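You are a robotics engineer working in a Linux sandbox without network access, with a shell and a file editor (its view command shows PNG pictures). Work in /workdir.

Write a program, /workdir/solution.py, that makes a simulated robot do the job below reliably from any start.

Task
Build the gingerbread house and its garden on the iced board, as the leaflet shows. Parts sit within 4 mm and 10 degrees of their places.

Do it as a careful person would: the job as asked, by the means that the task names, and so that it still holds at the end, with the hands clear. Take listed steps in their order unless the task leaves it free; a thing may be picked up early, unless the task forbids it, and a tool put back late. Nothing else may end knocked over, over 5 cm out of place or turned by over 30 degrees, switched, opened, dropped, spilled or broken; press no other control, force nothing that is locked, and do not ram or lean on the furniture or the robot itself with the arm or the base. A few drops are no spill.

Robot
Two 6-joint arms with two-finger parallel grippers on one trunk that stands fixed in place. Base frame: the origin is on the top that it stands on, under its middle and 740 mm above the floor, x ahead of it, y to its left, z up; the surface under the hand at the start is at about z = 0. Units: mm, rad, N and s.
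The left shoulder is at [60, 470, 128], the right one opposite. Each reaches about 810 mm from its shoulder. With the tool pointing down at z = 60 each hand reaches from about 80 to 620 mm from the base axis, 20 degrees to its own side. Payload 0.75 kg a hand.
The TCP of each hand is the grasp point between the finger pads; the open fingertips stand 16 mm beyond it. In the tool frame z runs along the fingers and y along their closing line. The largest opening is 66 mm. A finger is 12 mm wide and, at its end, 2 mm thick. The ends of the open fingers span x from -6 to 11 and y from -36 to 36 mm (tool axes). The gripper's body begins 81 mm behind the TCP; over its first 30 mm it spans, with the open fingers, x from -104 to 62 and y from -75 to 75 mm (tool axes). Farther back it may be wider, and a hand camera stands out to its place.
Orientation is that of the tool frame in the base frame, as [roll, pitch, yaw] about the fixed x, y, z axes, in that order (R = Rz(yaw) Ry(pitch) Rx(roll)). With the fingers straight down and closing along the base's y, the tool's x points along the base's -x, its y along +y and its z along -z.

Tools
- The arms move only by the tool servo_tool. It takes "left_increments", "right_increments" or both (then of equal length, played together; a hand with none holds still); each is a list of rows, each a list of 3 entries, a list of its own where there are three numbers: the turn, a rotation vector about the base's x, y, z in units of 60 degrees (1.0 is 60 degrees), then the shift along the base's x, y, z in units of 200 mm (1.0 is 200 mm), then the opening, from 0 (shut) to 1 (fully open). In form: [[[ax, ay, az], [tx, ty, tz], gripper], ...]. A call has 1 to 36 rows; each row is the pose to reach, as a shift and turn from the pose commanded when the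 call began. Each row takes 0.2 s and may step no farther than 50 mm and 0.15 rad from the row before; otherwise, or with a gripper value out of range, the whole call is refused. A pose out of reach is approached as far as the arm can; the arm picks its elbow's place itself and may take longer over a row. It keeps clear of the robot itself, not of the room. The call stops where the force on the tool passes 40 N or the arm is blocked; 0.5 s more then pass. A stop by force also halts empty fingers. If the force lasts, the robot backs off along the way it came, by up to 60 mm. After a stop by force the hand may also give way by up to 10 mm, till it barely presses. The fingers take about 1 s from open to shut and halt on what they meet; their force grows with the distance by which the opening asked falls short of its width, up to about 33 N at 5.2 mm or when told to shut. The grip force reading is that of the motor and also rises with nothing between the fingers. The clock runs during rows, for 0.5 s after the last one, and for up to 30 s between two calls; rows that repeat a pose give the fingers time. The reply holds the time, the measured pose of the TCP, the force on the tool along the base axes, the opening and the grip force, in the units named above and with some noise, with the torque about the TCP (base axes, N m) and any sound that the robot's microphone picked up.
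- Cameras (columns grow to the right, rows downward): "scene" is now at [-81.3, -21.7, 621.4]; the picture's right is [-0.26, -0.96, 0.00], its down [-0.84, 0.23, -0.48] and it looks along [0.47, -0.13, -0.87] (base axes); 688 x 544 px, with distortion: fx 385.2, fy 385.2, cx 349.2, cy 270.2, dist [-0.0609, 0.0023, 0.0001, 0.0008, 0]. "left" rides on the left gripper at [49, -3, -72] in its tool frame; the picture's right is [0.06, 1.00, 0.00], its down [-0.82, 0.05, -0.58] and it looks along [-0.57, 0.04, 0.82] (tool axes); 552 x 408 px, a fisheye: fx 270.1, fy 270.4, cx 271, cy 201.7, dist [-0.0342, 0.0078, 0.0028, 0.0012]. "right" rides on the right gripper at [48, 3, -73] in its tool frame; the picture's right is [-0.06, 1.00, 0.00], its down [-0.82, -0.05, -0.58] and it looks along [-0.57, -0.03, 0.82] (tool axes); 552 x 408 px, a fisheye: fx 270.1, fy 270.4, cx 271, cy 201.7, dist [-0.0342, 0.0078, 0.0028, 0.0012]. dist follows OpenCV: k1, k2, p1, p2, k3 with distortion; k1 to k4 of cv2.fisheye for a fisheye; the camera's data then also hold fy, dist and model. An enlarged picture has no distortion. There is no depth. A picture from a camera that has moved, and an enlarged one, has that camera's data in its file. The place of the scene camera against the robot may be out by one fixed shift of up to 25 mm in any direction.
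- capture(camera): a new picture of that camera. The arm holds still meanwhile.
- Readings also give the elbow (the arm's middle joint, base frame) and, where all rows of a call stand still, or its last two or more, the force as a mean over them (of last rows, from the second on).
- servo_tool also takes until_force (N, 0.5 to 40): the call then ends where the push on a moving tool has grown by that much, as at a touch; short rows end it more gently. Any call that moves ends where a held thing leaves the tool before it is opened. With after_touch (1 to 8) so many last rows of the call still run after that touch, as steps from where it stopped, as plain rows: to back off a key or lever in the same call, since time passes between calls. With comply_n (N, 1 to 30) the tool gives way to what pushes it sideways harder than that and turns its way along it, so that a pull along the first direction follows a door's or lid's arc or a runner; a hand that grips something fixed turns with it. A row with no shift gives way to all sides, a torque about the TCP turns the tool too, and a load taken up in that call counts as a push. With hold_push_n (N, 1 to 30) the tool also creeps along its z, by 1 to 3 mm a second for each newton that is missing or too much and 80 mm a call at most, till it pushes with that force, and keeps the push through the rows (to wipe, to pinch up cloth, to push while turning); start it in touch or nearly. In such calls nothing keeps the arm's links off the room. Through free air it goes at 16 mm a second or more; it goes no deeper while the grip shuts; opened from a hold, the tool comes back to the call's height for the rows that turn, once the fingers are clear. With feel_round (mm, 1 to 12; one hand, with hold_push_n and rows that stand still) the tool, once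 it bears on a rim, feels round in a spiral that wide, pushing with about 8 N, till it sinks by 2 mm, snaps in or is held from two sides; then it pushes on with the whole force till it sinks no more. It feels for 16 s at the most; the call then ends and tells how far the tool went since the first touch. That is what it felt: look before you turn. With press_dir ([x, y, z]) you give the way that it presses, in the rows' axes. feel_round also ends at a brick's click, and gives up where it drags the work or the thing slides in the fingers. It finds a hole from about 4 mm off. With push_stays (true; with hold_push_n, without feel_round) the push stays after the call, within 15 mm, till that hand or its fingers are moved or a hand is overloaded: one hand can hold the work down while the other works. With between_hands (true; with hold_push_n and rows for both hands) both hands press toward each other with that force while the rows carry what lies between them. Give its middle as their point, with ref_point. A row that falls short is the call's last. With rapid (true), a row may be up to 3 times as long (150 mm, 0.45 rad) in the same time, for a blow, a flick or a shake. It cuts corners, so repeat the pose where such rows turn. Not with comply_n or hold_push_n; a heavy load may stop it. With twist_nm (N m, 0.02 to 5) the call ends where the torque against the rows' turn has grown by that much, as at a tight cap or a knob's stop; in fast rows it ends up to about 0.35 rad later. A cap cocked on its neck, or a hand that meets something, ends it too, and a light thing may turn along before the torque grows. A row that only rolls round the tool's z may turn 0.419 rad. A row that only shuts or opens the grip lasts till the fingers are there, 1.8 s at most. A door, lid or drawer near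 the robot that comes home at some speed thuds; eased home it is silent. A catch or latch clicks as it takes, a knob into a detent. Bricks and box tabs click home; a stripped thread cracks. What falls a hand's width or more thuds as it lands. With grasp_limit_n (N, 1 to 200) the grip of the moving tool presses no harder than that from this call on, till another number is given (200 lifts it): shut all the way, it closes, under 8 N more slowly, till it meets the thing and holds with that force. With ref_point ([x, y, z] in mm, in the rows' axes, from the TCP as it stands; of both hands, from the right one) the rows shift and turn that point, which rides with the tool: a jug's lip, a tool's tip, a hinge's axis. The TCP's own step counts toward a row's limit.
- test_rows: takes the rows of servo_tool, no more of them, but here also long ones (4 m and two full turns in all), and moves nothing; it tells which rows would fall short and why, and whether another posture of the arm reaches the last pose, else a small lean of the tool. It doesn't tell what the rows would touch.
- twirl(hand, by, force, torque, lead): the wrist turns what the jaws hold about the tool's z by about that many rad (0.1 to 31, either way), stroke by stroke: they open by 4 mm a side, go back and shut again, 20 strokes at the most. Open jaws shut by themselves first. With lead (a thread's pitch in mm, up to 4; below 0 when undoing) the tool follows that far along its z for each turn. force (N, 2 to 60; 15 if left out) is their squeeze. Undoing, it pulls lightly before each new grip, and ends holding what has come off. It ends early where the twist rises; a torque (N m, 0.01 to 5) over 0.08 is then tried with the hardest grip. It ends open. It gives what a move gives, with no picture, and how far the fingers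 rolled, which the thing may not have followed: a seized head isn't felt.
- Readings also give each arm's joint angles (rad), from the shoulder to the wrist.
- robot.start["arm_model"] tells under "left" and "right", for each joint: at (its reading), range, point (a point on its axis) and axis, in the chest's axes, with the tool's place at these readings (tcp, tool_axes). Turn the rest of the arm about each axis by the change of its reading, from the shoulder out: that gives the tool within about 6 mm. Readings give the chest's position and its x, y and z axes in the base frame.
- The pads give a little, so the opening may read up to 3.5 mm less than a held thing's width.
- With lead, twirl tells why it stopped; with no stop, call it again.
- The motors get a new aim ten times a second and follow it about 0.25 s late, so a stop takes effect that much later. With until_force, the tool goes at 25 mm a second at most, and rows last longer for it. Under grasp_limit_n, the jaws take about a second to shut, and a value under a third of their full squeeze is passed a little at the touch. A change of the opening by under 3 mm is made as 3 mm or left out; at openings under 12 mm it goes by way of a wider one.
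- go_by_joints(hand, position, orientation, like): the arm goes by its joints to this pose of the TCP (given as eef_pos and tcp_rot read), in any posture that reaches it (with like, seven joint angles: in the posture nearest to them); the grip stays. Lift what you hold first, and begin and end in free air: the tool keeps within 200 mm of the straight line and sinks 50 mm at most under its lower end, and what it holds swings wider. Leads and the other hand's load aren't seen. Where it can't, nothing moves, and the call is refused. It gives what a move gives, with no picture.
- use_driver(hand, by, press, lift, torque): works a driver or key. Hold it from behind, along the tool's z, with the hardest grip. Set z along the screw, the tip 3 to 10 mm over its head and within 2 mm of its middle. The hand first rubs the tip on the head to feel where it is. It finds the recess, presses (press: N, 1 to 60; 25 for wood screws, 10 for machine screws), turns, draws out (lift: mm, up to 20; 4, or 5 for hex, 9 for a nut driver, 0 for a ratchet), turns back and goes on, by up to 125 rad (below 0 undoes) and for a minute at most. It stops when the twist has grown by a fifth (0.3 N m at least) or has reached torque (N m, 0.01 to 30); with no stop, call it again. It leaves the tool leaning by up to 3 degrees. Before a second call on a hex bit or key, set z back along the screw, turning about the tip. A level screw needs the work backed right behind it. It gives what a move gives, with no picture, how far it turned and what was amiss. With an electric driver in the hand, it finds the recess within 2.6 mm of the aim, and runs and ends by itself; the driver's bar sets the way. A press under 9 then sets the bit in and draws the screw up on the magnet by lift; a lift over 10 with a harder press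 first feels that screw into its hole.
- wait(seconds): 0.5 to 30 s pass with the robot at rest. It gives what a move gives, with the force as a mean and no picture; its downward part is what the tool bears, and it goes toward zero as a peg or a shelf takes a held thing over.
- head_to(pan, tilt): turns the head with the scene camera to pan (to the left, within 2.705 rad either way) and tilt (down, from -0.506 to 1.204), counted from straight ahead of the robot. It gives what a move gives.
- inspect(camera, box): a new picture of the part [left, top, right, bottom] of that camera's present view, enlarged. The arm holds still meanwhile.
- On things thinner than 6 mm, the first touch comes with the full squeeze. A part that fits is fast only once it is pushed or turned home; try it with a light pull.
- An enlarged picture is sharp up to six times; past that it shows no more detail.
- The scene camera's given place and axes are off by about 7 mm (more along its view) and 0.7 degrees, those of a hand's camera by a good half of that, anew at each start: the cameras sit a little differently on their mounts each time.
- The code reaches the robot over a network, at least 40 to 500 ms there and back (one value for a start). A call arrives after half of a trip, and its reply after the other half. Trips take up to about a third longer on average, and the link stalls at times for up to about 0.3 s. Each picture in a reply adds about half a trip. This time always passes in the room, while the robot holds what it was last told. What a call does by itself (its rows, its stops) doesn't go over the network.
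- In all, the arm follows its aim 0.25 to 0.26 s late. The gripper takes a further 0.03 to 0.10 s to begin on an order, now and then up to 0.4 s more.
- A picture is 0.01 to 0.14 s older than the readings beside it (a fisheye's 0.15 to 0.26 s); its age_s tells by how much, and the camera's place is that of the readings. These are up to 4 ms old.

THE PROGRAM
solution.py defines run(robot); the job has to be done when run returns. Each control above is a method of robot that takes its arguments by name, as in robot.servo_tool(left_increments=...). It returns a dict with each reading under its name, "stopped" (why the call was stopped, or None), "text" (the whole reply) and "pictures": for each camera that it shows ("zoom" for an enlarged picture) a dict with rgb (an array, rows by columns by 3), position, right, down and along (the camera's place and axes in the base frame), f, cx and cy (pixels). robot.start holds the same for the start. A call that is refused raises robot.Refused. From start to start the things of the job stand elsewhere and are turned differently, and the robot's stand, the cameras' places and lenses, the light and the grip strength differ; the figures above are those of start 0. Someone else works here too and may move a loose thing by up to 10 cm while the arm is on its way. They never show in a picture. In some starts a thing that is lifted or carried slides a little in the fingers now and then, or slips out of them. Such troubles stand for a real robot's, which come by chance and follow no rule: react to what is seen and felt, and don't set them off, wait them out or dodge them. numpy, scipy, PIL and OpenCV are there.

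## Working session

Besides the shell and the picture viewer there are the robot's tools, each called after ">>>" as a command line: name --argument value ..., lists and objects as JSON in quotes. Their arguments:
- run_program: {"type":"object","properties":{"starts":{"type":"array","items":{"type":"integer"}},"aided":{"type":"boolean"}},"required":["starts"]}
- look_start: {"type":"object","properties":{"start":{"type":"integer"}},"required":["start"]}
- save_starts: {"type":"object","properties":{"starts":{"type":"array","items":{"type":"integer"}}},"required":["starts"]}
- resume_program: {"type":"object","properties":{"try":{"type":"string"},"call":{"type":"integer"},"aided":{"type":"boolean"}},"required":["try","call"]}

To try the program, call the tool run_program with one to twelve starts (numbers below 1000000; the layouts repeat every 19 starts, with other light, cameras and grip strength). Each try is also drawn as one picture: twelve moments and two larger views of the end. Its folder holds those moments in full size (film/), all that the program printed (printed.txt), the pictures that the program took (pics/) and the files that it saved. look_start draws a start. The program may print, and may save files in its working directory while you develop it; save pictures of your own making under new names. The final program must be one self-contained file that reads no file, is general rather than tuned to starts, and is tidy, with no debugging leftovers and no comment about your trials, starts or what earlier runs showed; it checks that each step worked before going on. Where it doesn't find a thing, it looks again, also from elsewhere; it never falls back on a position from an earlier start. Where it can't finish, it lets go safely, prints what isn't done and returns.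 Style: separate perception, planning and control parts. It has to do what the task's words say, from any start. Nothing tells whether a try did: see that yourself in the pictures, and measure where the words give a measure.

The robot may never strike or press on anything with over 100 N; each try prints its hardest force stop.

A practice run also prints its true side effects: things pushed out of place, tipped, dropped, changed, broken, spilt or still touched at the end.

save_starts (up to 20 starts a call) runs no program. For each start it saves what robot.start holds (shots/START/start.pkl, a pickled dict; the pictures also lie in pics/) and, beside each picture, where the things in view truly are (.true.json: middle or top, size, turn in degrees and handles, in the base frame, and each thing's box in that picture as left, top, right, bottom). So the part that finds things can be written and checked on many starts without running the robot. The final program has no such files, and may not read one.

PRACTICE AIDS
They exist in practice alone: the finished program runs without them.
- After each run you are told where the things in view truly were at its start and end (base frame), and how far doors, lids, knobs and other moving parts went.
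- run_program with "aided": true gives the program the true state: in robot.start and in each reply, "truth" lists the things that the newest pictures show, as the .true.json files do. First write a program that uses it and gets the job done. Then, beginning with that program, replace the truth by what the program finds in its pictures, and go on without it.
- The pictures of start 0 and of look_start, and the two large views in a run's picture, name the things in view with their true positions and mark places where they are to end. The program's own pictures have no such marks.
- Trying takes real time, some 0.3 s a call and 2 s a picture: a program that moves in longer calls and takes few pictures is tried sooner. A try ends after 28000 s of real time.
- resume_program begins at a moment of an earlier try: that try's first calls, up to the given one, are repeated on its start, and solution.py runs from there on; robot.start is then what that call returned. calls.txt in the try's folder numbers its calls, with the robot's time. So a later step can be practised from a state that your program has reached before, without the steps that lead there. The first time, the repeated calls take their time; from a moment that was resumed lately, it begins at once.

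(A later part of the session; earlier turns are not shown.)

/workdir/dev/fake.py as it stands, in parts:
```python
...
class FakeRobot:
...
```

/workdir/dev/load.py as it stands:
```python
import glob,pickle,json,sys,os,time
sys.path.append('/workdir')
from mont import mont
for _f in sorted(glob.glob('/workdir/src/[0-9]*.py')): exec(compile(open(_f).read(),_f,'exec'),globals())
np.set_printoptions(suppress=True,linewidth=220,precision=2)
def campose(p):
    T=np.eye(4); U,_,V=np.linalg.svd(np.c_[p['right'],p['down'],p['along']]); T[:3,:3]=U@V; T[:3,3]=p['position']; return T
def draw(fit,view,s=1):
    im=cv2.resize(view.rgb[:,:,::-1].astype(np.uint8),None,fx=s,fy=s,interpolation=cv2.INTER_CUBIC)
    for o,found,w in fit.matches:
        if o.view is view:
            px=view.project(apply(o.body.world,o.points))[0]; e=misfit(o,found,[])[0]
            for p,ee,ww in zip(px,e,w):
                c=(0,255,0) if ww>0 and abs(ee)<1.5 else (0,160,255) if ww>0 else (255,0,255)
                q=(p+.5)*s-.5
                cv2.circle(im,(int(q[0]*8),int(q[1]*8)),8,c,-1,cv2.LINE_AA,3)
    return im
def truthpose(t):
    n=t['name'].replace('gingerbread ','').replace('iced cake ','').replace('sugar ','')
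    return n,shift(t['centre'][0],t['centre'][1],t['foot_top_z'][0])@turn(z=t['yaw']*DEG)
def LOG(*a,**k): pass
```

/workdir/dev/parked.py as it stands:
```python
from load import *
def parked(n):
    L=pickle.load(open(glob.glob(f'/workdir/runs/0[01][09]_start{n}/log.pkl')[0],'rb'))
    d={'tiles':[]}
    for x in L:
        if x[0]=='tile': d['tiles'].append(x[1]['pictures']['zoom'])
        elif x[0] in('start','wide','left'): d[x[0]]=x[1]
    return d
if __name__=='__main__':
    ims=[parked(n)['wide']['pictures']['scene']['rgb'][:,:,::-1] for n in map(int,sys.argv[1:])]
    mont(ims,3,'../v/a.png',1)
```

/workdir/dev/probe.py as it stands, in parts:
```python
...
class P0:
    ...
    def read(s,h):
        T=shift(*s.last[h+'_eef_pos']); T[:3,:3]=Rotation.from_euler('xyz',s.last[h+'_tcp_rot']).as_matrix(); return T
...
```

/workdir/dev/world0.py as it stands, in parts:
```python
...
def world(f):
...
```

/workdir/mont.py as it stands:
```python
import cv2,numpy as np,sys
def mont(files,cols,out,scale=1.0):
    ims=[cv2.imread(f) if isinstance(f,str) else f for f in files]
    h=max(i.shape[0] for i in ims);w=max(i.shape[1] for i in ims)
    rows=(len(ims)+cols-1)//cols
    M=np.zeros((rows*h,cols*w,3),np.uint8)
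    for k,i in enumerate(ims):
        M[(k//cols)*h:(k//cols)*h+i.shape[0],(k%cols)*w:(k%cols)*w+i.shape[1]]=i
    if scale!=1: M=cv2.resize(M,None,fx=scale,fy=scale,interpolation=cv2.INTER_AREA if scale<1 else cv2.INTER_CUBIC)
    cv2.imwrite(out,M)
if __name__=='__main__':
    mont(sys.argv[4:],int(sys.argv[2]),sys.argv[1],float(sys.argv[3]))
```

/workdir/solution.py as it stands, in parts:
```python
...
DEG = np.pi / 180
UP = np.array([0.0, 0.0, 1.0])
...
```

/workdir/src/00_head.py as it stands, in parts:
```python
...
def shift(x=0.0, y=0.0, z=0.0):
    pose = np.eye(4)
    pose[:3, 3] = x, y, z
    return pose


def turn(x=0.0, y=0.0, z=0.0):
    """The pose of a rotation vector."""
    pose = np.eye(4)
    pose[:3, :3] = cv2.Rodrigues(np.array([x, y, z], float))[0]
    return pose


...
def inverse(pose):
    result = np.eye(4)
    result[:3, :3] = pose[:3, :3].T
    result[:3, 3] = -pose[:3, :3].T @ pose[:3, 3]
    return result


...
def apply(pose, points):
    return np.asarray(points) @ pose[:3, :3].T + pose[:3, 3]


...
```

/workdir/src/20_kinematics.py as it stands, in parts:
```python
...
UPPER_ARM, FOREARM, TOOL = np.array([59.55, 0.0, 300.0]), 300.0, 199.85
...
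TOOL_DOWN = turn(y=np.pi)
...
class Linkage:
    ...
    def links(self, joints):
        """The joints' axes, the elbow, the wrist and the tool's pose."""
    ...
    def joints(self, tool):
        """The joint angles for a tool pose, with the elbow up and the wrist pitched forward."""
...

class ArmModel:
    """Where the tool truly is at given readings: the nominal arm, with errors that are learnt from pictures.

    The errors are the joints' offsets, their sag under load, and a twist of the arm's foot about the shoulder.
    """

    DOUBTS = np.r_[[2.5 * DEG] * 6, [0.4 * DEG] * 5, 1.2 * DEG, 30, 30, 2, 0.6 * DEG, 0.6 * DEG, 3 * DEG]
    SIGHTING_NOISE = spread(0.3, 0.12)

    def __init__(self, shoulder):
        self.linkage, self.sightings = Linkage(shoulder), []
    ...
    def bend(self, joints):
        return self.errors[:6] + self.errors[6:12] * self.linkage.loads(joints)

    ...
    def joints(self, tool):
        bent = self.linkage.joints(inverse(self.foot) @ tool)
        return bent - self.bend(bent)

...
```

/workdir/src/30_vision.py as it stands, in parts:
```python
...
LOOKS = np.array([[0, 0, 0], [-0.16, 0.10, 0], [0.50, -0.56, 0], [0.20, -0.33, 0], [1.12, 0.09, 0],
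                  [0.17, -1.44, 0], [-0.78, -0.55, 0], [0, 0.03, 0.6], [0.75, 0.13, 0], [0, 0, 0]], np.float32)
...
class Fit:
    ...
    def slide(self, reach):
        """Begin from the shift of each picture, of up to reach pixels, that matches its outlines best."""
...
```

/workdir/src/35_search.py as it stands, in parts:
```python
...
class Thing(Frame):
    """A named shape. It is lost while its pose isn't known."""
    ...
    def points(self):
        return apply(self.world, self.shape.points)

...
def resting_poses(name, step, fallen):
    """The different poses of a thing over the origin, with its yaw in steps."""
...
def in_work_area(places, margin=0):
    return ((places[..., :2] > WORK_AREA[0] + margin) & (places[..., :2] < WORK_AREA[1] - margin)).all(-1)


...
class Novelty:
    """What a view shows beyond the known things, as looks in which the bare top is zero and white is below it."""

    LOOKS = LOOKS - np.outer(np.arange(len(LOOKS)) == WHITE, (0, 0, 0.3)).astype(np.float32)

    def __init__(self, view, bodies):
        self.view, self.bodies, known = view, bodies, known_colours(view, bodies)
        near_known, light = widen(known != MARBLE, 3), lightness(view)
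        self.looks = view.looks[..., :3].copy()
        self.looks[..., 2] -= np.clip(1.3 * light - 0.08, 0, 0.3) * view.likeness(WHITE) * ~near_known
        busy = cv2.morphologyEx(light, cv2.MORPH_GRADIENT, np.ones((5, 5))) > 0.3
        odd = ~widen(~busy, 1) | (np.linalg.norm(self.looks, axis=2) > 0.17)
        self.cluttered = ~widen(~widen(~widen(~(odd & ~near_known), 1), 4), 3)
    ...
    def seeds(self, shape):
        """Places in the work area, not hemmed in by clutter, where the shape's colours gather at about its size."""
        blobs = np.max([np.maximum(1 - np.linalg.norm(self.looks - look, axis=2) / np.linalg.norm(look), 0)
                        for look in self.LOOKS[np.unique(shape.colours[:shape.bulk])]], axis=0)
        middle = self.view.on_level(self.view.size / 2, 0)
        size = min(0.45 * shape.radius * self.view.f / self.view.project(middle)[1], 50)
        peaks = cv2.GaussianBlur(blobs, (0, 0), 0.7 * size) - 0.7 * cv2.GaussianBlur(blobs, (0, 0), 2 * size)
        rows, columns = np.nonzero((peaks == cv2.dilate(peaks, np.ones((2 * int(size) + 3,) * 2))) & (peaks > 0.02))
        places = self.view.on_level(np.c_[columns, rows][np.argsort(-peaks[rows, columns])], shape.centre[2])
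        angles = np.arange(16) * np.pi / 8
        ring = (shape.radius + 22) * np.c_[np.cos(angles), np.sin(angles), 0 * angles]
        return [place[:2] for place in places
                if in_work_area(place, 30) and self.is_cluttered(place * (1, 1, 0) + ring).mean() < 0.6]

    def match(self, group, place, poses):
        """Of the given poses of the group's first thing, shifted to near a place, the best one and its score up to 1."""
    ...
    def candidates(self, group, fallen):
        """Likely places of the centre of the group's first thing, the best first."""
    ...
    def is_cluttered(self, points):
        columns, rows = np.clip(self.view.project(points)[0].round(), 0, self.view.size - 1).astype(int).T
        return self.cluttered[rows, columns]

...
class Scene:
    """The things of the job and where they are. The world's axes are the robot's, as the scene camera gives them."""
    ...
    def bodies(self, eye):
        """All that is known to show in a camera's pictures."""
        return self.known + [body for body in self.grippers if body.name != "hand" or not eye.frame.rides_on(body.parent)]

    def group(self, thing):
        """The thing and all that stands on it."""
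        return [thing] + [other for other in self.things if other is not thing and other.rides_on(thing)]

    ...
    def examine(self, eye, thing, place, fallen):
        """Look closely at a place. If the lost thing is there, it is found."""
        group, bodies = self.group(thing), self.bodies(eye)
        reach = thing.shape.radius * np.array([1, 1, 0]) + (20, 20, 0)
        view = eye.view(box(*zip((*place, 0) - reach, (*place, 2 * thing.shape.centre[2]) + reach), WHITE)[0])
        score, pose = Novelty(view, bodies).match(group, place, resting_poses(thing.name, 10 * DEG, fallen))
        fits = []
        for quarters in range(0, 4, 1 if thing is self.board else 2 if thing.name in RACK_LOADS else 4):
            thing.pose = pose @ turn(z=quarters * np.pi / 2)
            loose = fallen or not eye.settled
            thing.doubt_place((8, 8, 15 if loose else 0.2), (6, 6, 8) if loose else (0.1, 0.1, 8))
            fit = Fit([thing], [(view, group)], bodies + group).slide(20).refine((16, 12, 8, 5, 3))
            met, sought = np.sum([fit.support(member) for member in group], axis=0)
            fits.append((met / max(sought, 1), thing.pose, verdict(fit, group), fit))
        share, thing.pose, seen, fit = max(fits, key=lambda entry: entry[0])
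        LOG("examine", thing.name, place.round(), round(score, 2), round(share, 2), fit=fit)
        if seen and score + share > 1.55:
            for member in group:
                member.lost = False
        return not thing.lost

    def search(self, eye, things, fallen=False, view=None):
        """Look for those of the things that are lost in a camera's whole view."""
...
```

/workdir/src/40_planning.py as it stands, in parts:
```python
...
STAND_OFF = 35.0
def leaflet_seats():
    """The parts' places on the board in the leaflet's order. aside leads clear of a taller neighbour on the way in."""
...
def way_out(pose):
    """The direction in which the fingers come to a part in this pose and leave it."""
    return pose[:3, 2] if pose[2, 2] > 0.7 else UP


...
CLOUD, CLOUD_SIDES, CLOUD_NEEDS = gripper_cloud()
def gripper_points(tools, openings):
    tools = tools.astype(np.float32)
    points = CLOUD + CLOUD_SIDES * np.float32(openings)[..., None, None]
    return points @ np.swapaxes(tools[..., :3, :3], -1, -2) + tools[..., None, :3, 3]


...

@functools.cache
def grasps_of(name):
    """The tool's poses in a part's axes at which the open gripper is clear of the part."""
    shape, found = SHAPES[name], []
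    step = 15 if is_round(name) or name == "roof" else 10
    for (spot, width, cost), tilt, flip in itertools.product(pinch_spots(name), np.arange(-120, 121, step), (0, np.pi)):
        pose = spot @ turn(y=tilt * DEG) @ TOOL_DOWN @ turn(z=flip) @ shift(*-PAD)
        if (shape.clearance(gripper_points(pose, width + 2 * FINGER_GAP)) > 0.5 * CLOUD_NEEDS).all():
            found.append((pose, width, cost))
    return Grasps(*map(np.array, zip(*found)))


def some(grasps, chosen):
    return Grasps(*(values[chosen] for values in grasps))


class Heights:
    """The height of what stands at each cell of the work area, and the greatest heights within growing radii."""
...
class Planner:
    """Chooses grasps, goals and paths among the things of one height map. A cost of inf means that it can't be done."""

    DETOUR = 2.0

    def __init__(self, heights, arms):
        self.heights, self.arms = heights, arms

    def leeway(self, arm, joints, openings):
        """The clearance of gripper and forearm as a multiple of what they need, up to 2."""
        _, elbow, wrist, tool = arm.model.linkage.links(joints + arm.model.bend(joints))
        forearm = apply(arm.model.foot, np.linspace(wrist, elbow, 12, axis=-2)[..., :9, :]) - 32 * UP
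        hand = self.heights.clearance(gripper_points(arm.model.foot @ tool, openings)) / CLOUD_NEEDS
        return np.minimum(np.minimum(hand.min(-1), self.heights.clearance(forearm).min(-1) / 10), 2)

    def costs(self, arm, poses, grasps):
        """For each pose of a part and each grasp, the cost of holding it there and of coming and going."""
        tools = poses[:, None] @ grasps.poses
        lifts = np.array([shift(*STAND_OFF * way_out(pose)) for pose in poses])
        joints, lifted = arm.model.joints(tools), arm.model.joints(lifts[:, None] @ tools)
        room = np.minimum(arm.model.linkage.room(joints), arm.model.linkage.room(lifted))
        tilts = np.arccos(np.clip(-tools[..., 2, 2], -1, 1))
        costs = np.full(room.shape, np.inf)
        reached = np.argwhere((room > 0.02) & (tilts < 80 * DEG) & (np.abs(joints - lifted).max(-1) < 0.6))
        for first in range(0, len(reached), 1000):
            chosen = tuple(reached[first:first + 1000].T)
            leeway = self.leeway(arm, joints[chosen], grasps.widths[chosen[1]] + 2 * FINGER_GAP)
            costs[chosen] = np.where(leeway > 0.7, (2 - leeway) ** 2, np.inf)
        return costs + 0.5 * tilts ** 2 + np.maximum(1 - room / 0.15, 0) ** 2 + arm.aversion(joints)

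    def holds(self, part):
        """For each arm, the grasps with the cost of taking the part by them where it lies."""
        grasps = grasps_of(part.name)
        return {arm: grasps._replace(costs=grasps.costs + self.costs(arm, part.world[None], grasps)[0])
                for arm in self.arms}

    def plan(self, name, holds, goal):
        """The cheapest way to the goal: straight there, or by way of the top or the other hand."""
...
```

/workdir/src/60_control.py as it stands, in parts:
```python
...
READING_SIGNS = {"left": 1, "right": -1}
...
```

View /workdir/v/a.png

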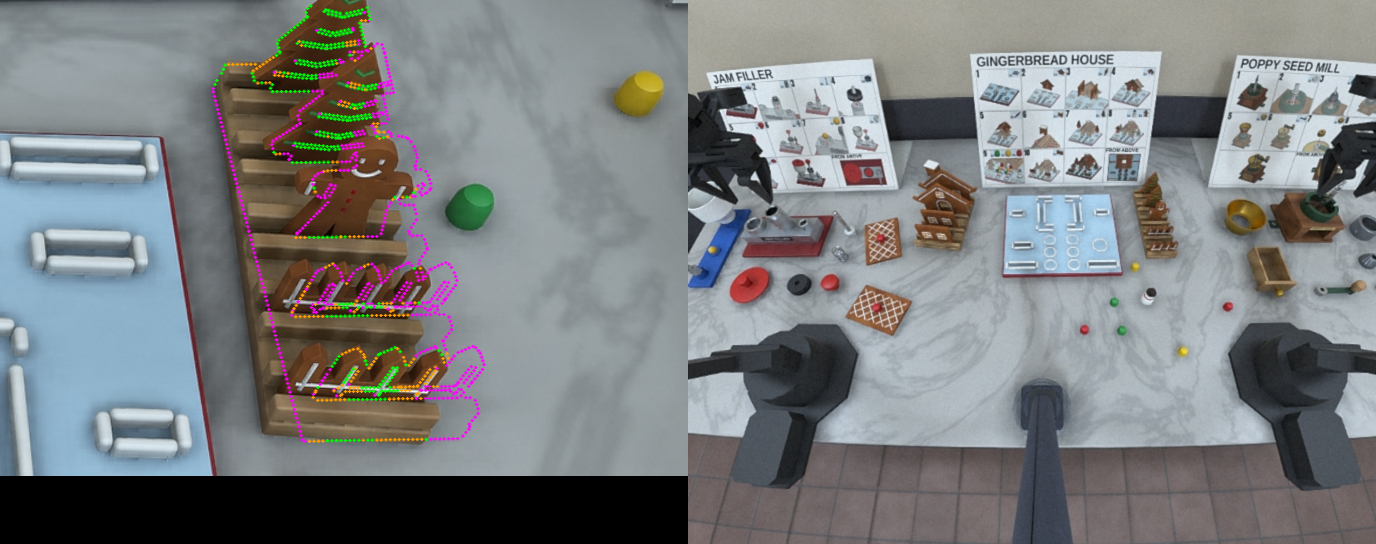

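```bash
cd /workdir && python - <<'E'
s=open('src/35_search.py').read()
old=s[s.index("        group, bodies = self.group(thing), self.bodies(eye)\n        reach"):s.index("            loose = fallen or not")]
new='''        group, bodies = self.group(thing), self.bodies(eye)
        thing.pose, reach = shift(*place), thing.shape.radius + 20
        top = max(member.points[:, 2].max() for member in group)
        view = eye.view(box(*(middle + np.multiply(SIDES, reach) for middle in place), (0, top), WHITE)[0])
        novelty, poses = Novelty(view, bodies), resting_poses(thing.name, 15 * DEG, fallen)
        pose = novelty.match(group, place, poses)[1]
        place = apply(pose, thing.shape.centre)[:2]
        poses = [turn(z=yaw * DEG) @ shift(*-place) @ pose for yaw in np.arange(-9, 10, 3)]
        (score, pose), fits = novelty.match(group, place, poses), []
        for quarter in range(4 if thing is self.board else 1):
            thing.pose = pose @ turn(z=quarter * np.pi / 2)
'''
s=s.replace(old,new)
open('src/35_search.py','w').write(s)
E
cd dev && (python t4.py 0 2 4 6 8 10 12 14 16 18 > /tmp/o1.txt 2>&1 & python t4.py 1 3 5 7 9 11 13 15 17 > /tmp/o2.txt 2>&1; wait; cat /tmp/o1.txt /tmp/o2.txt | awk '{ if ($1!="examine" || $NF>0.3) print }')
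```

```text
    examine board [ 329. -112.] 0.71 0.99
    examine chimney [99. 32.] 0.92 0.64
0 22s 14 pics; lost [] err [] yaw 0.4 scale 0.9987
    examine board [ 185. -149.] 0.66 0.99
    examine chimney [304. 250.] 0.98 0.7
2 21s 14 pics; lost [] err [] yaw 0.4 scale 0.9996
4 21s 14 pics; lost [] err [] yaw 0.7 scale 0.9990
    examine garden rack [ 415. -228.] 0.95 0.75
    examine chimney [475. 361.] 0.97 0.72
6 19s 14 pics; lost [] err [] yaw 0.4 scale 0.9988
8 20s 14 pics; lost [] err [] yaw 0.4 scale 0.9986
    examine house rack [372. 190.] 0.97 0.42
    examine garden rack [ 379. -249.] 0.95 0.62
    examine roof [171. -28.] 0.97 0.5
    examine roof [111. 228.] 0.95 0.4
    examine chimney [235. 172.] 0.98 0.52
    examine yellow gumdrop [ 158. -217.] 0.98 0.58
10 24s 22 pics; lost ['board', 'house rack', 'wall', 'wall', 'door gable', 'window gable', 'roof', 'roof', 'chimney'] err [('snowman', np.float64(3.1))] yaw 0.4 scale 1.0114
    examine board [393. -28.] 0.73 0.98
12 18s 14 pics; lost [] err [] yaw 0.3 scale 0.9985
    examine board [304. -80.] 0.72 0.98
14 23s 17 pics; lost ['red gumdrop'] err [('red gumdrop', np.float64(499.4))] yaw 0.4 scale 0.9993
16 15s 14 pics; lost [] err [] yaw 0.5 scale 0.9989
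18 11s 17 pics; lost ['chimney'] err [] yaw 0.2 scale 0.9994
    examine board [390. -42.] 0.7 0.99
1 22s 14 pics; lost [] err [] yaw 0.5 scale 0.9985
3 24s 18 pics; lost ['chimney'] err [] yaw 0.4 scale 0.9991
    examine board [401. -72.] 0.7 0.35
5 24s 15 pics; lost [] err [] yaw 0.5 scale 0.9985
7 19s 15 pics; lost [] err [] yaw 1.0 scale 0.9989
    examine board [204. -48.] 0.66 0.98
9 21s 14 pics; lost [] err [] yaw 0.5 scale 0.9999
    examine board [360.  71.] 0.71 0.99
    examine chimney [499. 309.] 0.96 0.76
11 18s 14 pics; lost [] err [] yaw 0.5 scale 0.9986
    examine chimney [494. 425.] 0.97 0.73
13 17s 14 pics; lost [] err [] yaw 0.6 scale 0.9987
    examine snowman [ 556. -361.] 0.8 0.89
15 18s 14 pics; lost [] err [] yaw 0.4 scale 0.9987
17 20s 14 pics; lost [] err [] yaw 0.5 scale 0.9987
```

```bash
cd /workdir/dev && cat > t8.py <<'E'
import load
from fake import *
ims=[]
def log(*a,fit=None):
    print(a); ims.append(draw(fit,fit.sights[0][0]))
load.LOG=log
for n in (10,5,14):
    r=FakeRobot(n); eye=Eye(r,'scene'); sc=Scene(); wide=eye.view()
    print(n,eye.cast,[(t['centre'],t['yaw']) for t in r.start['truth'] if 'board' in t['name'] or 'red' in t['name']])
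    N=Novelty(wide,[]); print(np.round(N.seeds(SHAPES['board'])), N.candidates([sc.board],False))
    ims.append(np.clip(128+N.looks*[500,500,300],0,255).astype(np.uint8)[:,:,::-1])
    if n!=14: sc.search(eye,[sc.board],view=wide)
    else: ims.append(r.w['rgb'][:,:,::-1])
mont([cv2.resize(i,(516,408)) for i in ims],3,'../v/a.png',1)
E
python t8.py
```

```text
10 [-0.05  0.  ] [([405.0, -33.0, 11.0], -89.0), ([354.0, -376.0, 9.0], 85.0), ([259.0, -195.0, 9.0], -81.0)]
[[ 313.  628.]
 [ 105.  234.]
 [  -7. -599.]
 [  96. -325.]] []
5 [-0.05  0.02] [([391.0, -83.0, 11.0], -87.0), ([199.0, -24.0, 9.0], 21.0), ([226.0, -74.0, 9.0], -62.0)]
[[358. -87.]
 [306. 582.]
 [136.  79.]] [array([390.49, -89.34])]
('examine', 'board', array([401., -72.]), np.float32(0.7), np.float64(0.35))
14 [-0.03  0.01] [([313.0, -98.0, 11.0], -87.0), ([109.0, -21.0, 9.0], -95.0), ([502.0, -328.0, 9.0], 136.0)]
[[273. -87.]
 [250. 598.]
 [161. 305.]] [array([314.01, -80.77])]
```

View /workdir/v/a.png

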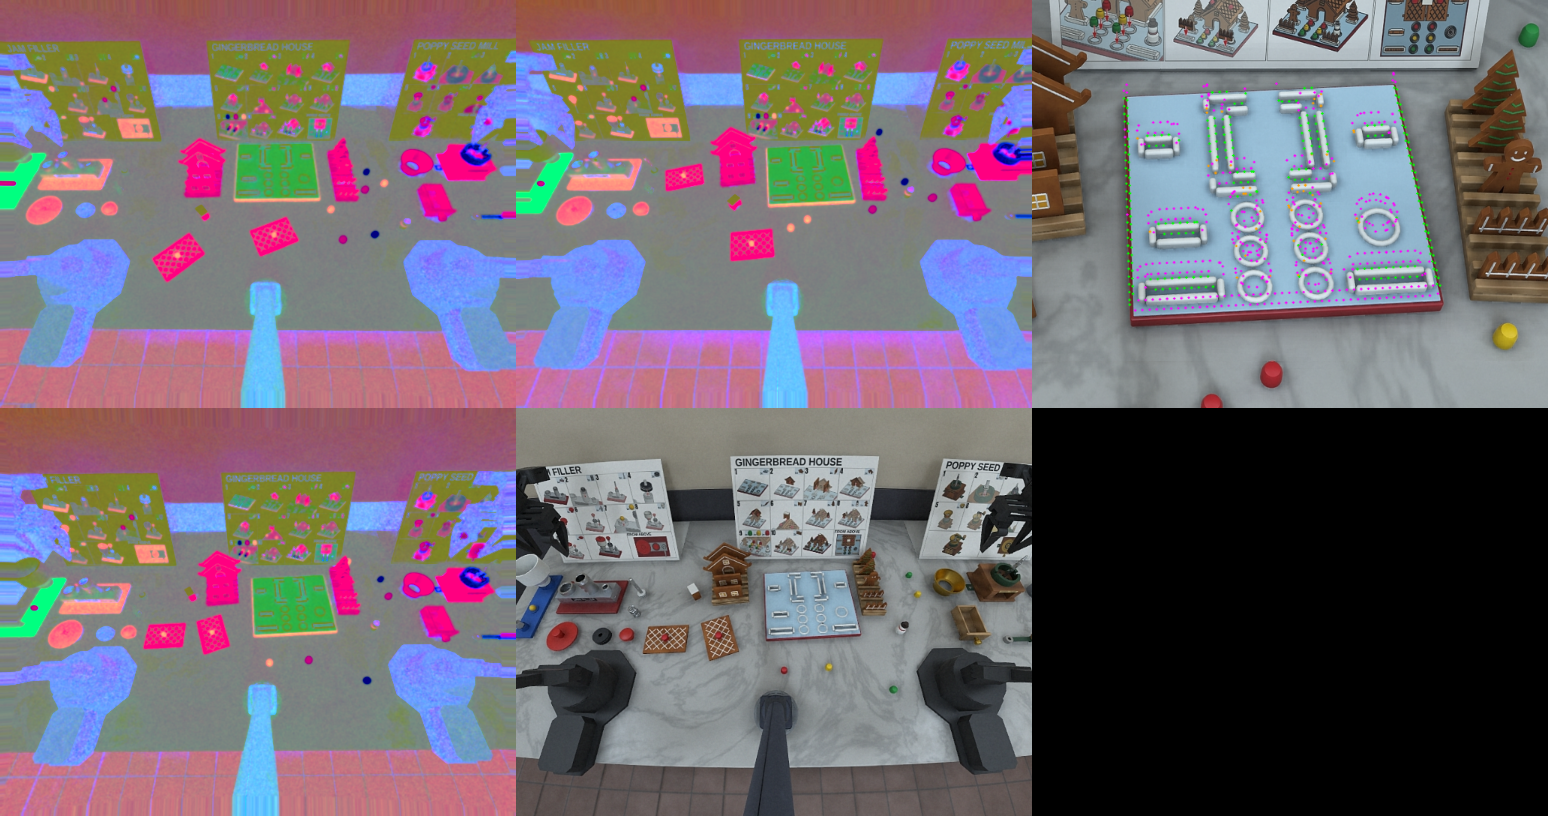

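```bash
cd /workdir && python - <<'E'
s=open('src/35_search.py').read()
s=s.replace('''    LOOKS = LOOKS - np.outer(np.arange(len(LOOKS)) == WHITE, (0, 0, 0.3)).astype(np.float32)
''','''    LOOKS = LOOKS.copy()
    LOOKS[[WHITE, BLUE], 2] = -0.3, -0.17
''')
s=s.replace('''        return [place[:2] for place in places
                if in_work_area(place, 30) and self.is_cluttered(place * (1, 1, 0) + ring).mean() < 0.6]''','''        return [place[:2] for place in places if in_work_area(place, 30)
                and (shape.radius > 75 or self.is_cluttered(place * (1, 1, 0) + ring).mean() < 0.6)]''')
s=s.replace("bodies + group).slide(20).refine","bodies + group).slide(30).refine")
open('src/35_search.py','w').write(s)
E
cd dev && (python t4.py 0 2 4 6 8 10 12 14 16 18 > /tmp/o1.txt 2>&1 & python t4.py 1 3 5 7 9 11 13 15 17 > /tmp/o2.txt 2>&1; wait; cat /tmp/o1.txt /tmp/o2.txt | awk '{ if ($1!="examine" || $NF>0.3) print }')
```

```text
    examine chimney [99. 32.] 0.92 0.65
0 20s 14 pics; lost [] err [] yaw 0.5 scale 0.9987
    examine chimney [304. 250.] 0.98 0.71
2 19s 14 pics; lost [] err [] yaw 0.4 scale 0.9997
4 20s 14 pics; lost [] err [] yaw 0.7 scale 0.9991
    examine garden rack [ 415. -228.] 0.95 0.75
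    examine chimney [475. 361.] 0.97 0.72
6 19s 14 pics; lost [] err [] yaw 0.4 scale 0.9987
8 21s 14 pics; lost [] err [] yaw 0.4 scale 0.9985
10 19s 14 pics; lost [] err [] yaw 0.5 scale 0.9988
12 21s 14 pics; lost [] err [] yaw 0.3 scale 0.9985
14 24s 17 pics; lost ['red gumdrop'] err [('red gumdrop', np.float64(499.4))] yaw 0.4 scale 0.9993
16 19s 14 pics; lost [] err [] yaw 0.5 scale 0.9990
18 17s 17 pics; lost ['chimney'] err [] yaw 0.3 scale 0.9993
1 20s 14 pics; lost [] err [] yaw 0.5 scale 0.9985
3 21s 18 pics; lost ['chimney'] err [] yaw 0.4 scale 0.9991
5 20s 14 pics; lost [] err [] yaw 0.5 scale 0.9989
7 25s 15 pics; lost [] err [] yaw 1.0 scale 0.9988
9 24s 14 pics; lost [] err [] yaw 0.5 scale 0.9999
    examine chimney [499. 309.] 0.96 0.76
11 21s 14 pics; lost [] err [] yaw 0.5 scale 0.9987
    examine chimney [494. 425.] 0.97 0.73
13 19s 14 pics; lost [] err [] yaw 0.5 scale 0.9986
    examine snowman [ 556. -361.] 0.8 0.87
15 23s 14 pics; lost [] err [] yaw 0.4 scale 0.9988
17 19s 14 pics; lost [] err [] yaw 0.5 scale 0.9987
```

```bash
cd /workdir && sed -i 's/score + share > 1.55/score + share > 1.45/' src/35_search.py && cd dev && cat > t9.py <<'E'
from load import *
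ims=[]
for n in map(int,sys.argv[1:]):
    things,cl=pickle.load(open(f'/tmp/scene{n}.pkl','rb'))
    t0=time.time(); H=Heights(cl.astype(np.float32),[Thing(k,T) for k,T in things]); print(time.time()-t0)
    im=cv2.applyColorMap(np.clip(H.levels[::-1,::-1,0]/400*255,0,255).astype(np.uint8),cv2.COLORMAP_TURBO)
    ims.append(im)
mont(ims,2,'../v/a.png',.8)
E
python t9.py 0 3 11 15
```

```text
0.13557910919189453
0.11145353317260742
0.12975716590881348
0.09935712814331055
```

View /workdir/v/a.png

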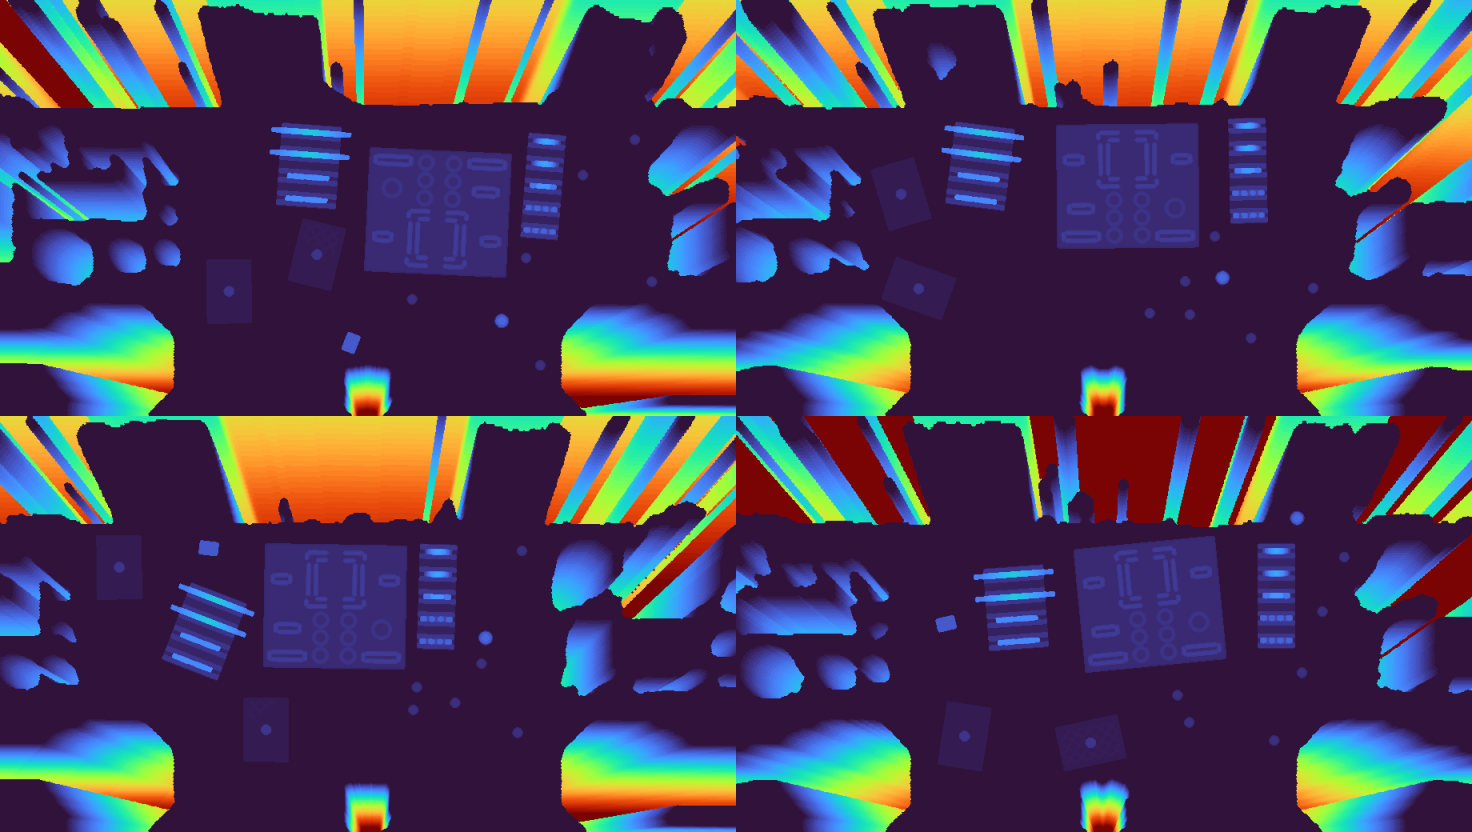

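```bash
cd /workdir && python - <<'E'
s=open('src/20_kinematics.py').read()
s=s.replace('''

class ArmModel:''','''
    def raised(self, joints, heights):
        """The joint angles with the tool higher by each height, drawn in or tilted where the joints' limits ask it."""
        tool, farthest = self.tool(joints), 590.0
        reach = tool[:3, 3] - TOOL * tool[:3, 2] - self.shoulder
        outward = np.hypot(*reach[:2])
        possible = np.sqrt(np.maximum(max(farthest, np.linalg.norm(reach)) ** 2 - (reach[2] + heights) ** 2, 0))
        steps = np.c_[np.outer(np.minimum(possible / outward - 1, 0), reach[:2]), heights]
        raised = self.joints(np.array([shift(*step) for step in steps]) @ tool)
        raised[:, 5] = np.unwrap(raised[:, 5])
        return np.clip(raised, np.minimum(self.low + 0.02, joints), np.maximum(self.high - 0.02, joints))


class ArmModel:''')
open('src/20_kinematics.py','w').write(s)
s=open('src/40_planning.py').read()
old=s[s.index("    def leeway(self, arm"):s.index("    def costs(self, arm")]
new='''    def clearances(self, arm, joints, openings, cargo=np.zeros((0, 3))):
        """The clearances of the gripper's points, and the least of those of the forearm and of what is carried."""
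        _, elbow, wrist, tool = arm.model.linkage.links(joints + arm.model.bend(joints))
        tool = arm.model.foot @ tool
        forearm = apply(arm.model.foot, np.linspace(wrist, elbow, 12, axis=-2)[..., :9, :]) - 32 * UP
        cargo = cargo @ np.swapaxes(tool[..., :3, :3], -1, -2) + tool[..., None, :3, 3]
        return (self.heights.clearance(gripper_points(tool, openings)),
                self.heights.clearance(np.concatenate([forearm, cargo], -2)).min(-1))

    def leeway(self, arm, joints, openings):
        """The clearance of gripper and forearm as a multiple of what they need, up to 2."""
        hand, forearm = self.clearances(arm, joints, openings)
        return np.minimum(np.minimum((hand / CLOUD_NEEDS).min(-1), forearm / 10), 2)

    def route(self, arm, start, goal, opening, cargo):
        """The legs of a way between two sets of joint angles: up, across and down. None if there is no such way."""
        def clearance(joints):
            hand, rest = self.clearances(arm, joints, opening, cargo)
            return np.minimum(hand.min(-1), rest)

        ends = []
        for end in (start, goal):
            column = arm.model.linkage.raised(end, np.arange(0.0, 261, 20))
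            leeway = self.leeway(arm, column, opening)
            ends.append(column[np.cumprod(leeway >= 0.7 * min(leeway[0], 1), dtype=bool)])
        best, needed = (8, None), self.CROSSING
        for up, down in sorted(itertools.product(*(range(len(column)) for column in ends)), key=sum):
            steps = int(np.abs(ends[0][up] - ends[1][down]).max() / 0.025) + 2
            across = np.linspace(ends[0][up], ends[1][down], steps)
            if clearance(across[::4]).min() > best[0] and (least := clearance(across).min()) > best[0]:
                best = least, [ends[0][:up + 1], across[-1:], ends[1][down::-1]]
            if best[0] >= needed:
                break
        return best[1]

'''
s=s.replace(old,new).replace("    DETOUR = 2.0\n","    DETOUR, CROSSING = 2.0, 20.0\n")
s=s.replace('''def some(grasps, chosen):''','''@functools.cache
def skin(name):
    """Points all over a part, some 8 mm apart."""
    shape = SHAPES[name]
    axes = [np.linspace(low, high, int((high - low) / 8) + 2) for low, high in zip(shape.low, shape.high)]
    points = np.stack(np.meshgrid(*axes), -1).reshape(-1, 3)
    return points[shape.clearance(points) < 4]


def some(grasps, chosen):''')
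open('src/40_planning.py','w').write(s)
E
cd dev && cat > t10.py <<'E'
from load import *
import load
class A:
    def __init__(s,side):
        s.side=side; s.model=ArmModel((60,470*READING_SIGNS[side],128)); s.park=s.model.joints(shift(290,480*READING_SIGNS[side],270)@TOOL_DOWN)
    def aversion(s,j): return 0
arms=[A('left'),A('right')]
from parked import parked
for n in map(int,sys.argv[1:]):
    things,cl=pickle.load(open(f'/tmp/scene{n}.pkl','rb')); cl=cl.astype(np.float32)
    things=[Thing(k,T) for k,T in things]
    for t in parked(n)['start']['truth']:
        k,T=truthpose(t)
        if k in LOOSE_PARTS and not any(x.name==k and np.linalg.norm(x.pose[:2,3]-T[:2,3])<20 for x in things):
            things.append(Thing(k,T)); cl[np.linalg.norm(Heights.PLACES-T[:2,3],axis=2)<60]=0
    fixed=[Thing('pedestal',shift(60,470*s)) for s in SIDES]+[Thing('mast')]
    for f in fixed: cl[np.linalg.norm(Heights.PLACES-f.pose[:2,3],axis=2)<(135 if f.name=='pedestal' else 70)]=0
    cl=np.where(Heights.PLACES[...,0]<520,np.minimum(cl,180),cl)
    board=things[0]; done=[]; out=[]; t0=time.time()
    for seat in leaflet_seats():
        goal=board.world@seat.pose; opts=[]
        for p in things:
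            if p.name==seat.name and p not in done:
                P=Planner(Heights(cl,[t for t in things if t is not p]+fixed),arms)
                opts.append((P.plan(p.name,P.holds(p),goal),p,P))
        if not opts: out.append('none'); continue
        pl,p,P=min(opts,key=lambda o:o[0].cost)
        s=seat.name[:2]+seat.name.split()[-1][:1]*(' ' in seat.name)+':'
        if np.isfinite(pl.cost):
            a=pl.arm; T0=p.world@pl.grasp.poses; T1=pl.goal@pl.grasp.poses
            s+='%s%.1f'%(a.side[0].upper(),pl.cost)+('' if pl.kind=='seat' else pl.kind+pl.taker.side[0].upper())
            tl=max(np.arccos(-T0[2,2]),np.arccos(-T1[2,2]))/DEG
            if tl>31: s+='t%d'%tl
            op=pl.grasp.widths+9; none=np.zeros((0,3))
            q0=a.model.joints(shift(*STAND_OFF*way_out(p.world))@T0); q1=a.model.joints(shift(*STAND_OFF*way_out(pl.goal))@T1)
            rs=[P.route(a,a.park,q0,op,none),P.route(a,q0,q1,pl.grasp.widths,apply(inverse(pl.grasp.poses),skin(p.name))),P.route(a,q1,a.park,op,none)]
            for i,r in enumerate(rs):
                if r is None: s+='!%d'%i
        else: s+='INF'
        out.append(s); p.pose=goal; done.append(p)
    print(n,'%.0fs'%(time.time()-t0),' '.join(out),flush=True)
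E
(python t10.py 0 2 4 6 8 10 12 14 16 18 > /tmp/o1.txt 2>&1 & python t10.py 1 3 5 7 9 11 13 15 17 > /tmp/o2.txt 2>&1; wait; cat /tmp/o1.txt /tmp/o2.txt)
```

```text
0 10s wig:L0.2 wa:R0.3 wa:R0.7 dog:L0.5t40 ro:R0.1 ro:L0.1 ch:R0.6t40 tr:R0.0 tr:R0.2 sn:R0.1 ma:R0.0 reg:INF reg:INF yeg:INF yeg:INF grg:R0.8 grg:R4.3topR fe:R0.0 fe:R0.0
2 8s wig:L0.3 wa:R0.4 wa:R1.3 dog:R0.5t40 ro:L0.1 ro:L2.4topR ch:L0.3 tr:R0.0 tr:R0.1 sn:R0.0 ma:R0.9 reg:INF reg:INF yeg:INF yeg:INF grg:INF grg:INF fe:INF fe:INF
4 9s wig:L0.5t40 wa:L0.0 wa:L1.2t40 dog:L0.1 ro:L0.1 ro:R0.5 ch:L0.3 tr:INF tr:R0.2 sn:R0.1 ma:R0.0 reg:INF reg:INF yeg:INF yeg:INF grg:R0.8 grg:R0.8 fe:R0.0 fe:R0.0
6 10s wig:INF wa:L0.0 wa:R2.2t59 dog:L0.1 ro:L0.1 ro:R0.5t44 ch:L0.3 tr:INF tr:R0.3 sn:R0.1 ma:R0.0 reg:INF reg:INF yeg:INF yeg:INF grg:R0.8 grg:R3.3topR!1 fe:R0.0 fe:R0.0
8 10s wig:L1.2t59 wa:L0.0 wa:L1.0t40 dog:L0.1 ro:L0.1 ro:L2.3topR ch:L0.3 tr:INF tr:R0.0 sn:R0.1 ma:R0.0 reg:INF reg:INF yeg:INF yeg:INF grg:R0.8 grg:R2.9topR fe:R0.0 fe:R0.0
10 9s wig:INF wa:L0.1 wa:R1.3t50 dog:L0.1 ro:L0.1 ro:R0.2 ch:L0.5t39 tr:INF tr:R1.7 sn:R0.3 ma:R0.2 reg:INF reg:INF yeg:INF yeg:INF grg:R0.8 grg:R0.8 fe:R0.0 fe:R0.0
12 8s wig:INF wa:L0.1 wa:R1.6t50 dog:L0.3 ro:L0.1 ro:R0.2 ch:L0.5t40 tr:INF tr:R0.2 sn:R0.0 ma:R0.0 reg:INF reg:INF yeg:INF yeg:INF grg:R0.8 grg:R0.8 fe:R0.0 fe:R0.0
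14 9s wig:L1.0t40 wa:R0.3 wa:R0.9t40 dog:L0.1 ro:L0.1 ro:L2.2topR ch:L0.3 tr:R1.1 tr:R0.2 sn:R0.0 ma:R0.0 reg:INF reg:INF yeg:INF yeg:INF grg:R0.8 grg:R4.1topR fe:R0.1 fe:R0.0
16 9s wig:INF wa:L0.3 wa:R1.2t50 dog:L0.3 ro:L0.1 ro:R0.2 ch:L0.5t40!0 tr:INF tr:R0.5t40 sn:R0.0 ma:R0.0 reg:INF reg:INF yeg:INF yeg:INF grg:R0.8 grg:R0.8 fe:R0.0 fe:R0.0
18 7s wig:L1.4 wa:L0.0 wa:L1.5t40 dog:L0.1 ro:L0.1 ro:R0.6t44 ch:L0.3 tr:INF tr:R0.2 sn:R0.1 ma:R0.0 reg:INF reg:INF yeg:INF yeg:INF grg:R0.8 grg:R3.1topR fe:R0.0 fe:R0.0
1 10s wig:INF wa:L0.1 wa:L2.6t59 dog:L0.3 ro:L0.1 ro:R0.1 ch:L0.5t40 tr:INF tr:R0.3 sn:R0.0 ma:R0.0 reg:INF reg:INF yeg:INF yeg:INF grg:R0.8 grg:R3.0topR fe:R0.0 fe:R0.0
3 10s wig:INF wa:L0.1 wa:L2.5t60 dog:L0.1 ro:L0.1 ro:L2.2topR ch:L2.1topR tr:INF tr:R0.4 sn:R0.0 ma:R0.0 reg:INF reg:INF yeg:INF yeg:INF grg:R0.8 grg:R1.2 fe:R0.0 fe:R0.0
5 9s wig:INF wa:R0.5t39 wa:R1.5t49 dog:L0.3 ro:L0.1 ro:R0.9t64 ch:R0.7 tr:INF tr:R0.4 sn:R0.0 ma:R0.0 reg:INF reg:INF yeg:INF yeg:INF grg:R0.8 grg:R2.9topR fe:R0.0 fe:R0.0
7 10s wig:L1.3 wa:L0.0 wa:L0.7 dog:L0.0 ro:L0.2 ro:L2.4topR ch:L0.2 tr:INF tr:R0.0 sn:R0.3 ma:R1.2 reg:INF reg:INF yeg:INF yeg:INF grg:L0.9 grg:R3.1topR fe:R0.3 fe:R0.0
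9 8s wig:L0.0 wa:L0.0 wa:L4.0handRt50 dog:L0.2 ro:L0.1 ro:R0.2 ch:L0.1 tr:R1.6 tr:R0.3 sn:R0.1 ma:INF reg:INF reg:INF yeg:INF yeg:INF grg:INF grg:INF fe:INF fe:INF
11 10s wig:INF wa:L0.0 wa:L0.7 dog:L0.0 ro:L0.1 ro:L0.9t45 ch:L0.0 tr:L1.6t50 tr:R0.8t50 sn:R0.0 ma:INF reg:INF reg:INF yeg:INF yeg:INF grg:R2.9topL grg:R0.9 fe:L0.4 fe:R0.0
13 10s wig:INF wa:L0.0 wa:L0.7 dog:L0.0 ro:L0.2 ro:L0.4t44 ch:L0.1 tr:INF tr:R0.3 sn:R0.2 ma:INF reg:INF reg:INF yeg:INF yeg:INF grg:R3.0topL grg:R1.1 fe:L0.5 fe:R0.0
15 9s wig:INF wa:L0.5t40 wa:R0.9t40 dog:L0.3 ro:L0.1 ro:R0.3t45 ch:L0.5t40 tr:INF tr:R0.5 sn:R0.1 ma:R0.0 reg:INF reg:INF yeg:INF yeg:INF grg:R0.8 grg:R0.8 fe:R0.0 fe:R0.0
17 9s wig:L0.7 wa:L0.0 wa:L1.0t40 dog:L0.0 ro:L0.1 ro:L2.2topR ch:L0.3 tr:INF tr:R1.1t40 sn:R0.0 ma:R0.0 reg:INF reg:INF yeg:INF yeg:INF grg:R0.8 grg:R1.4 fe:R0.0 fe:R0.0
```

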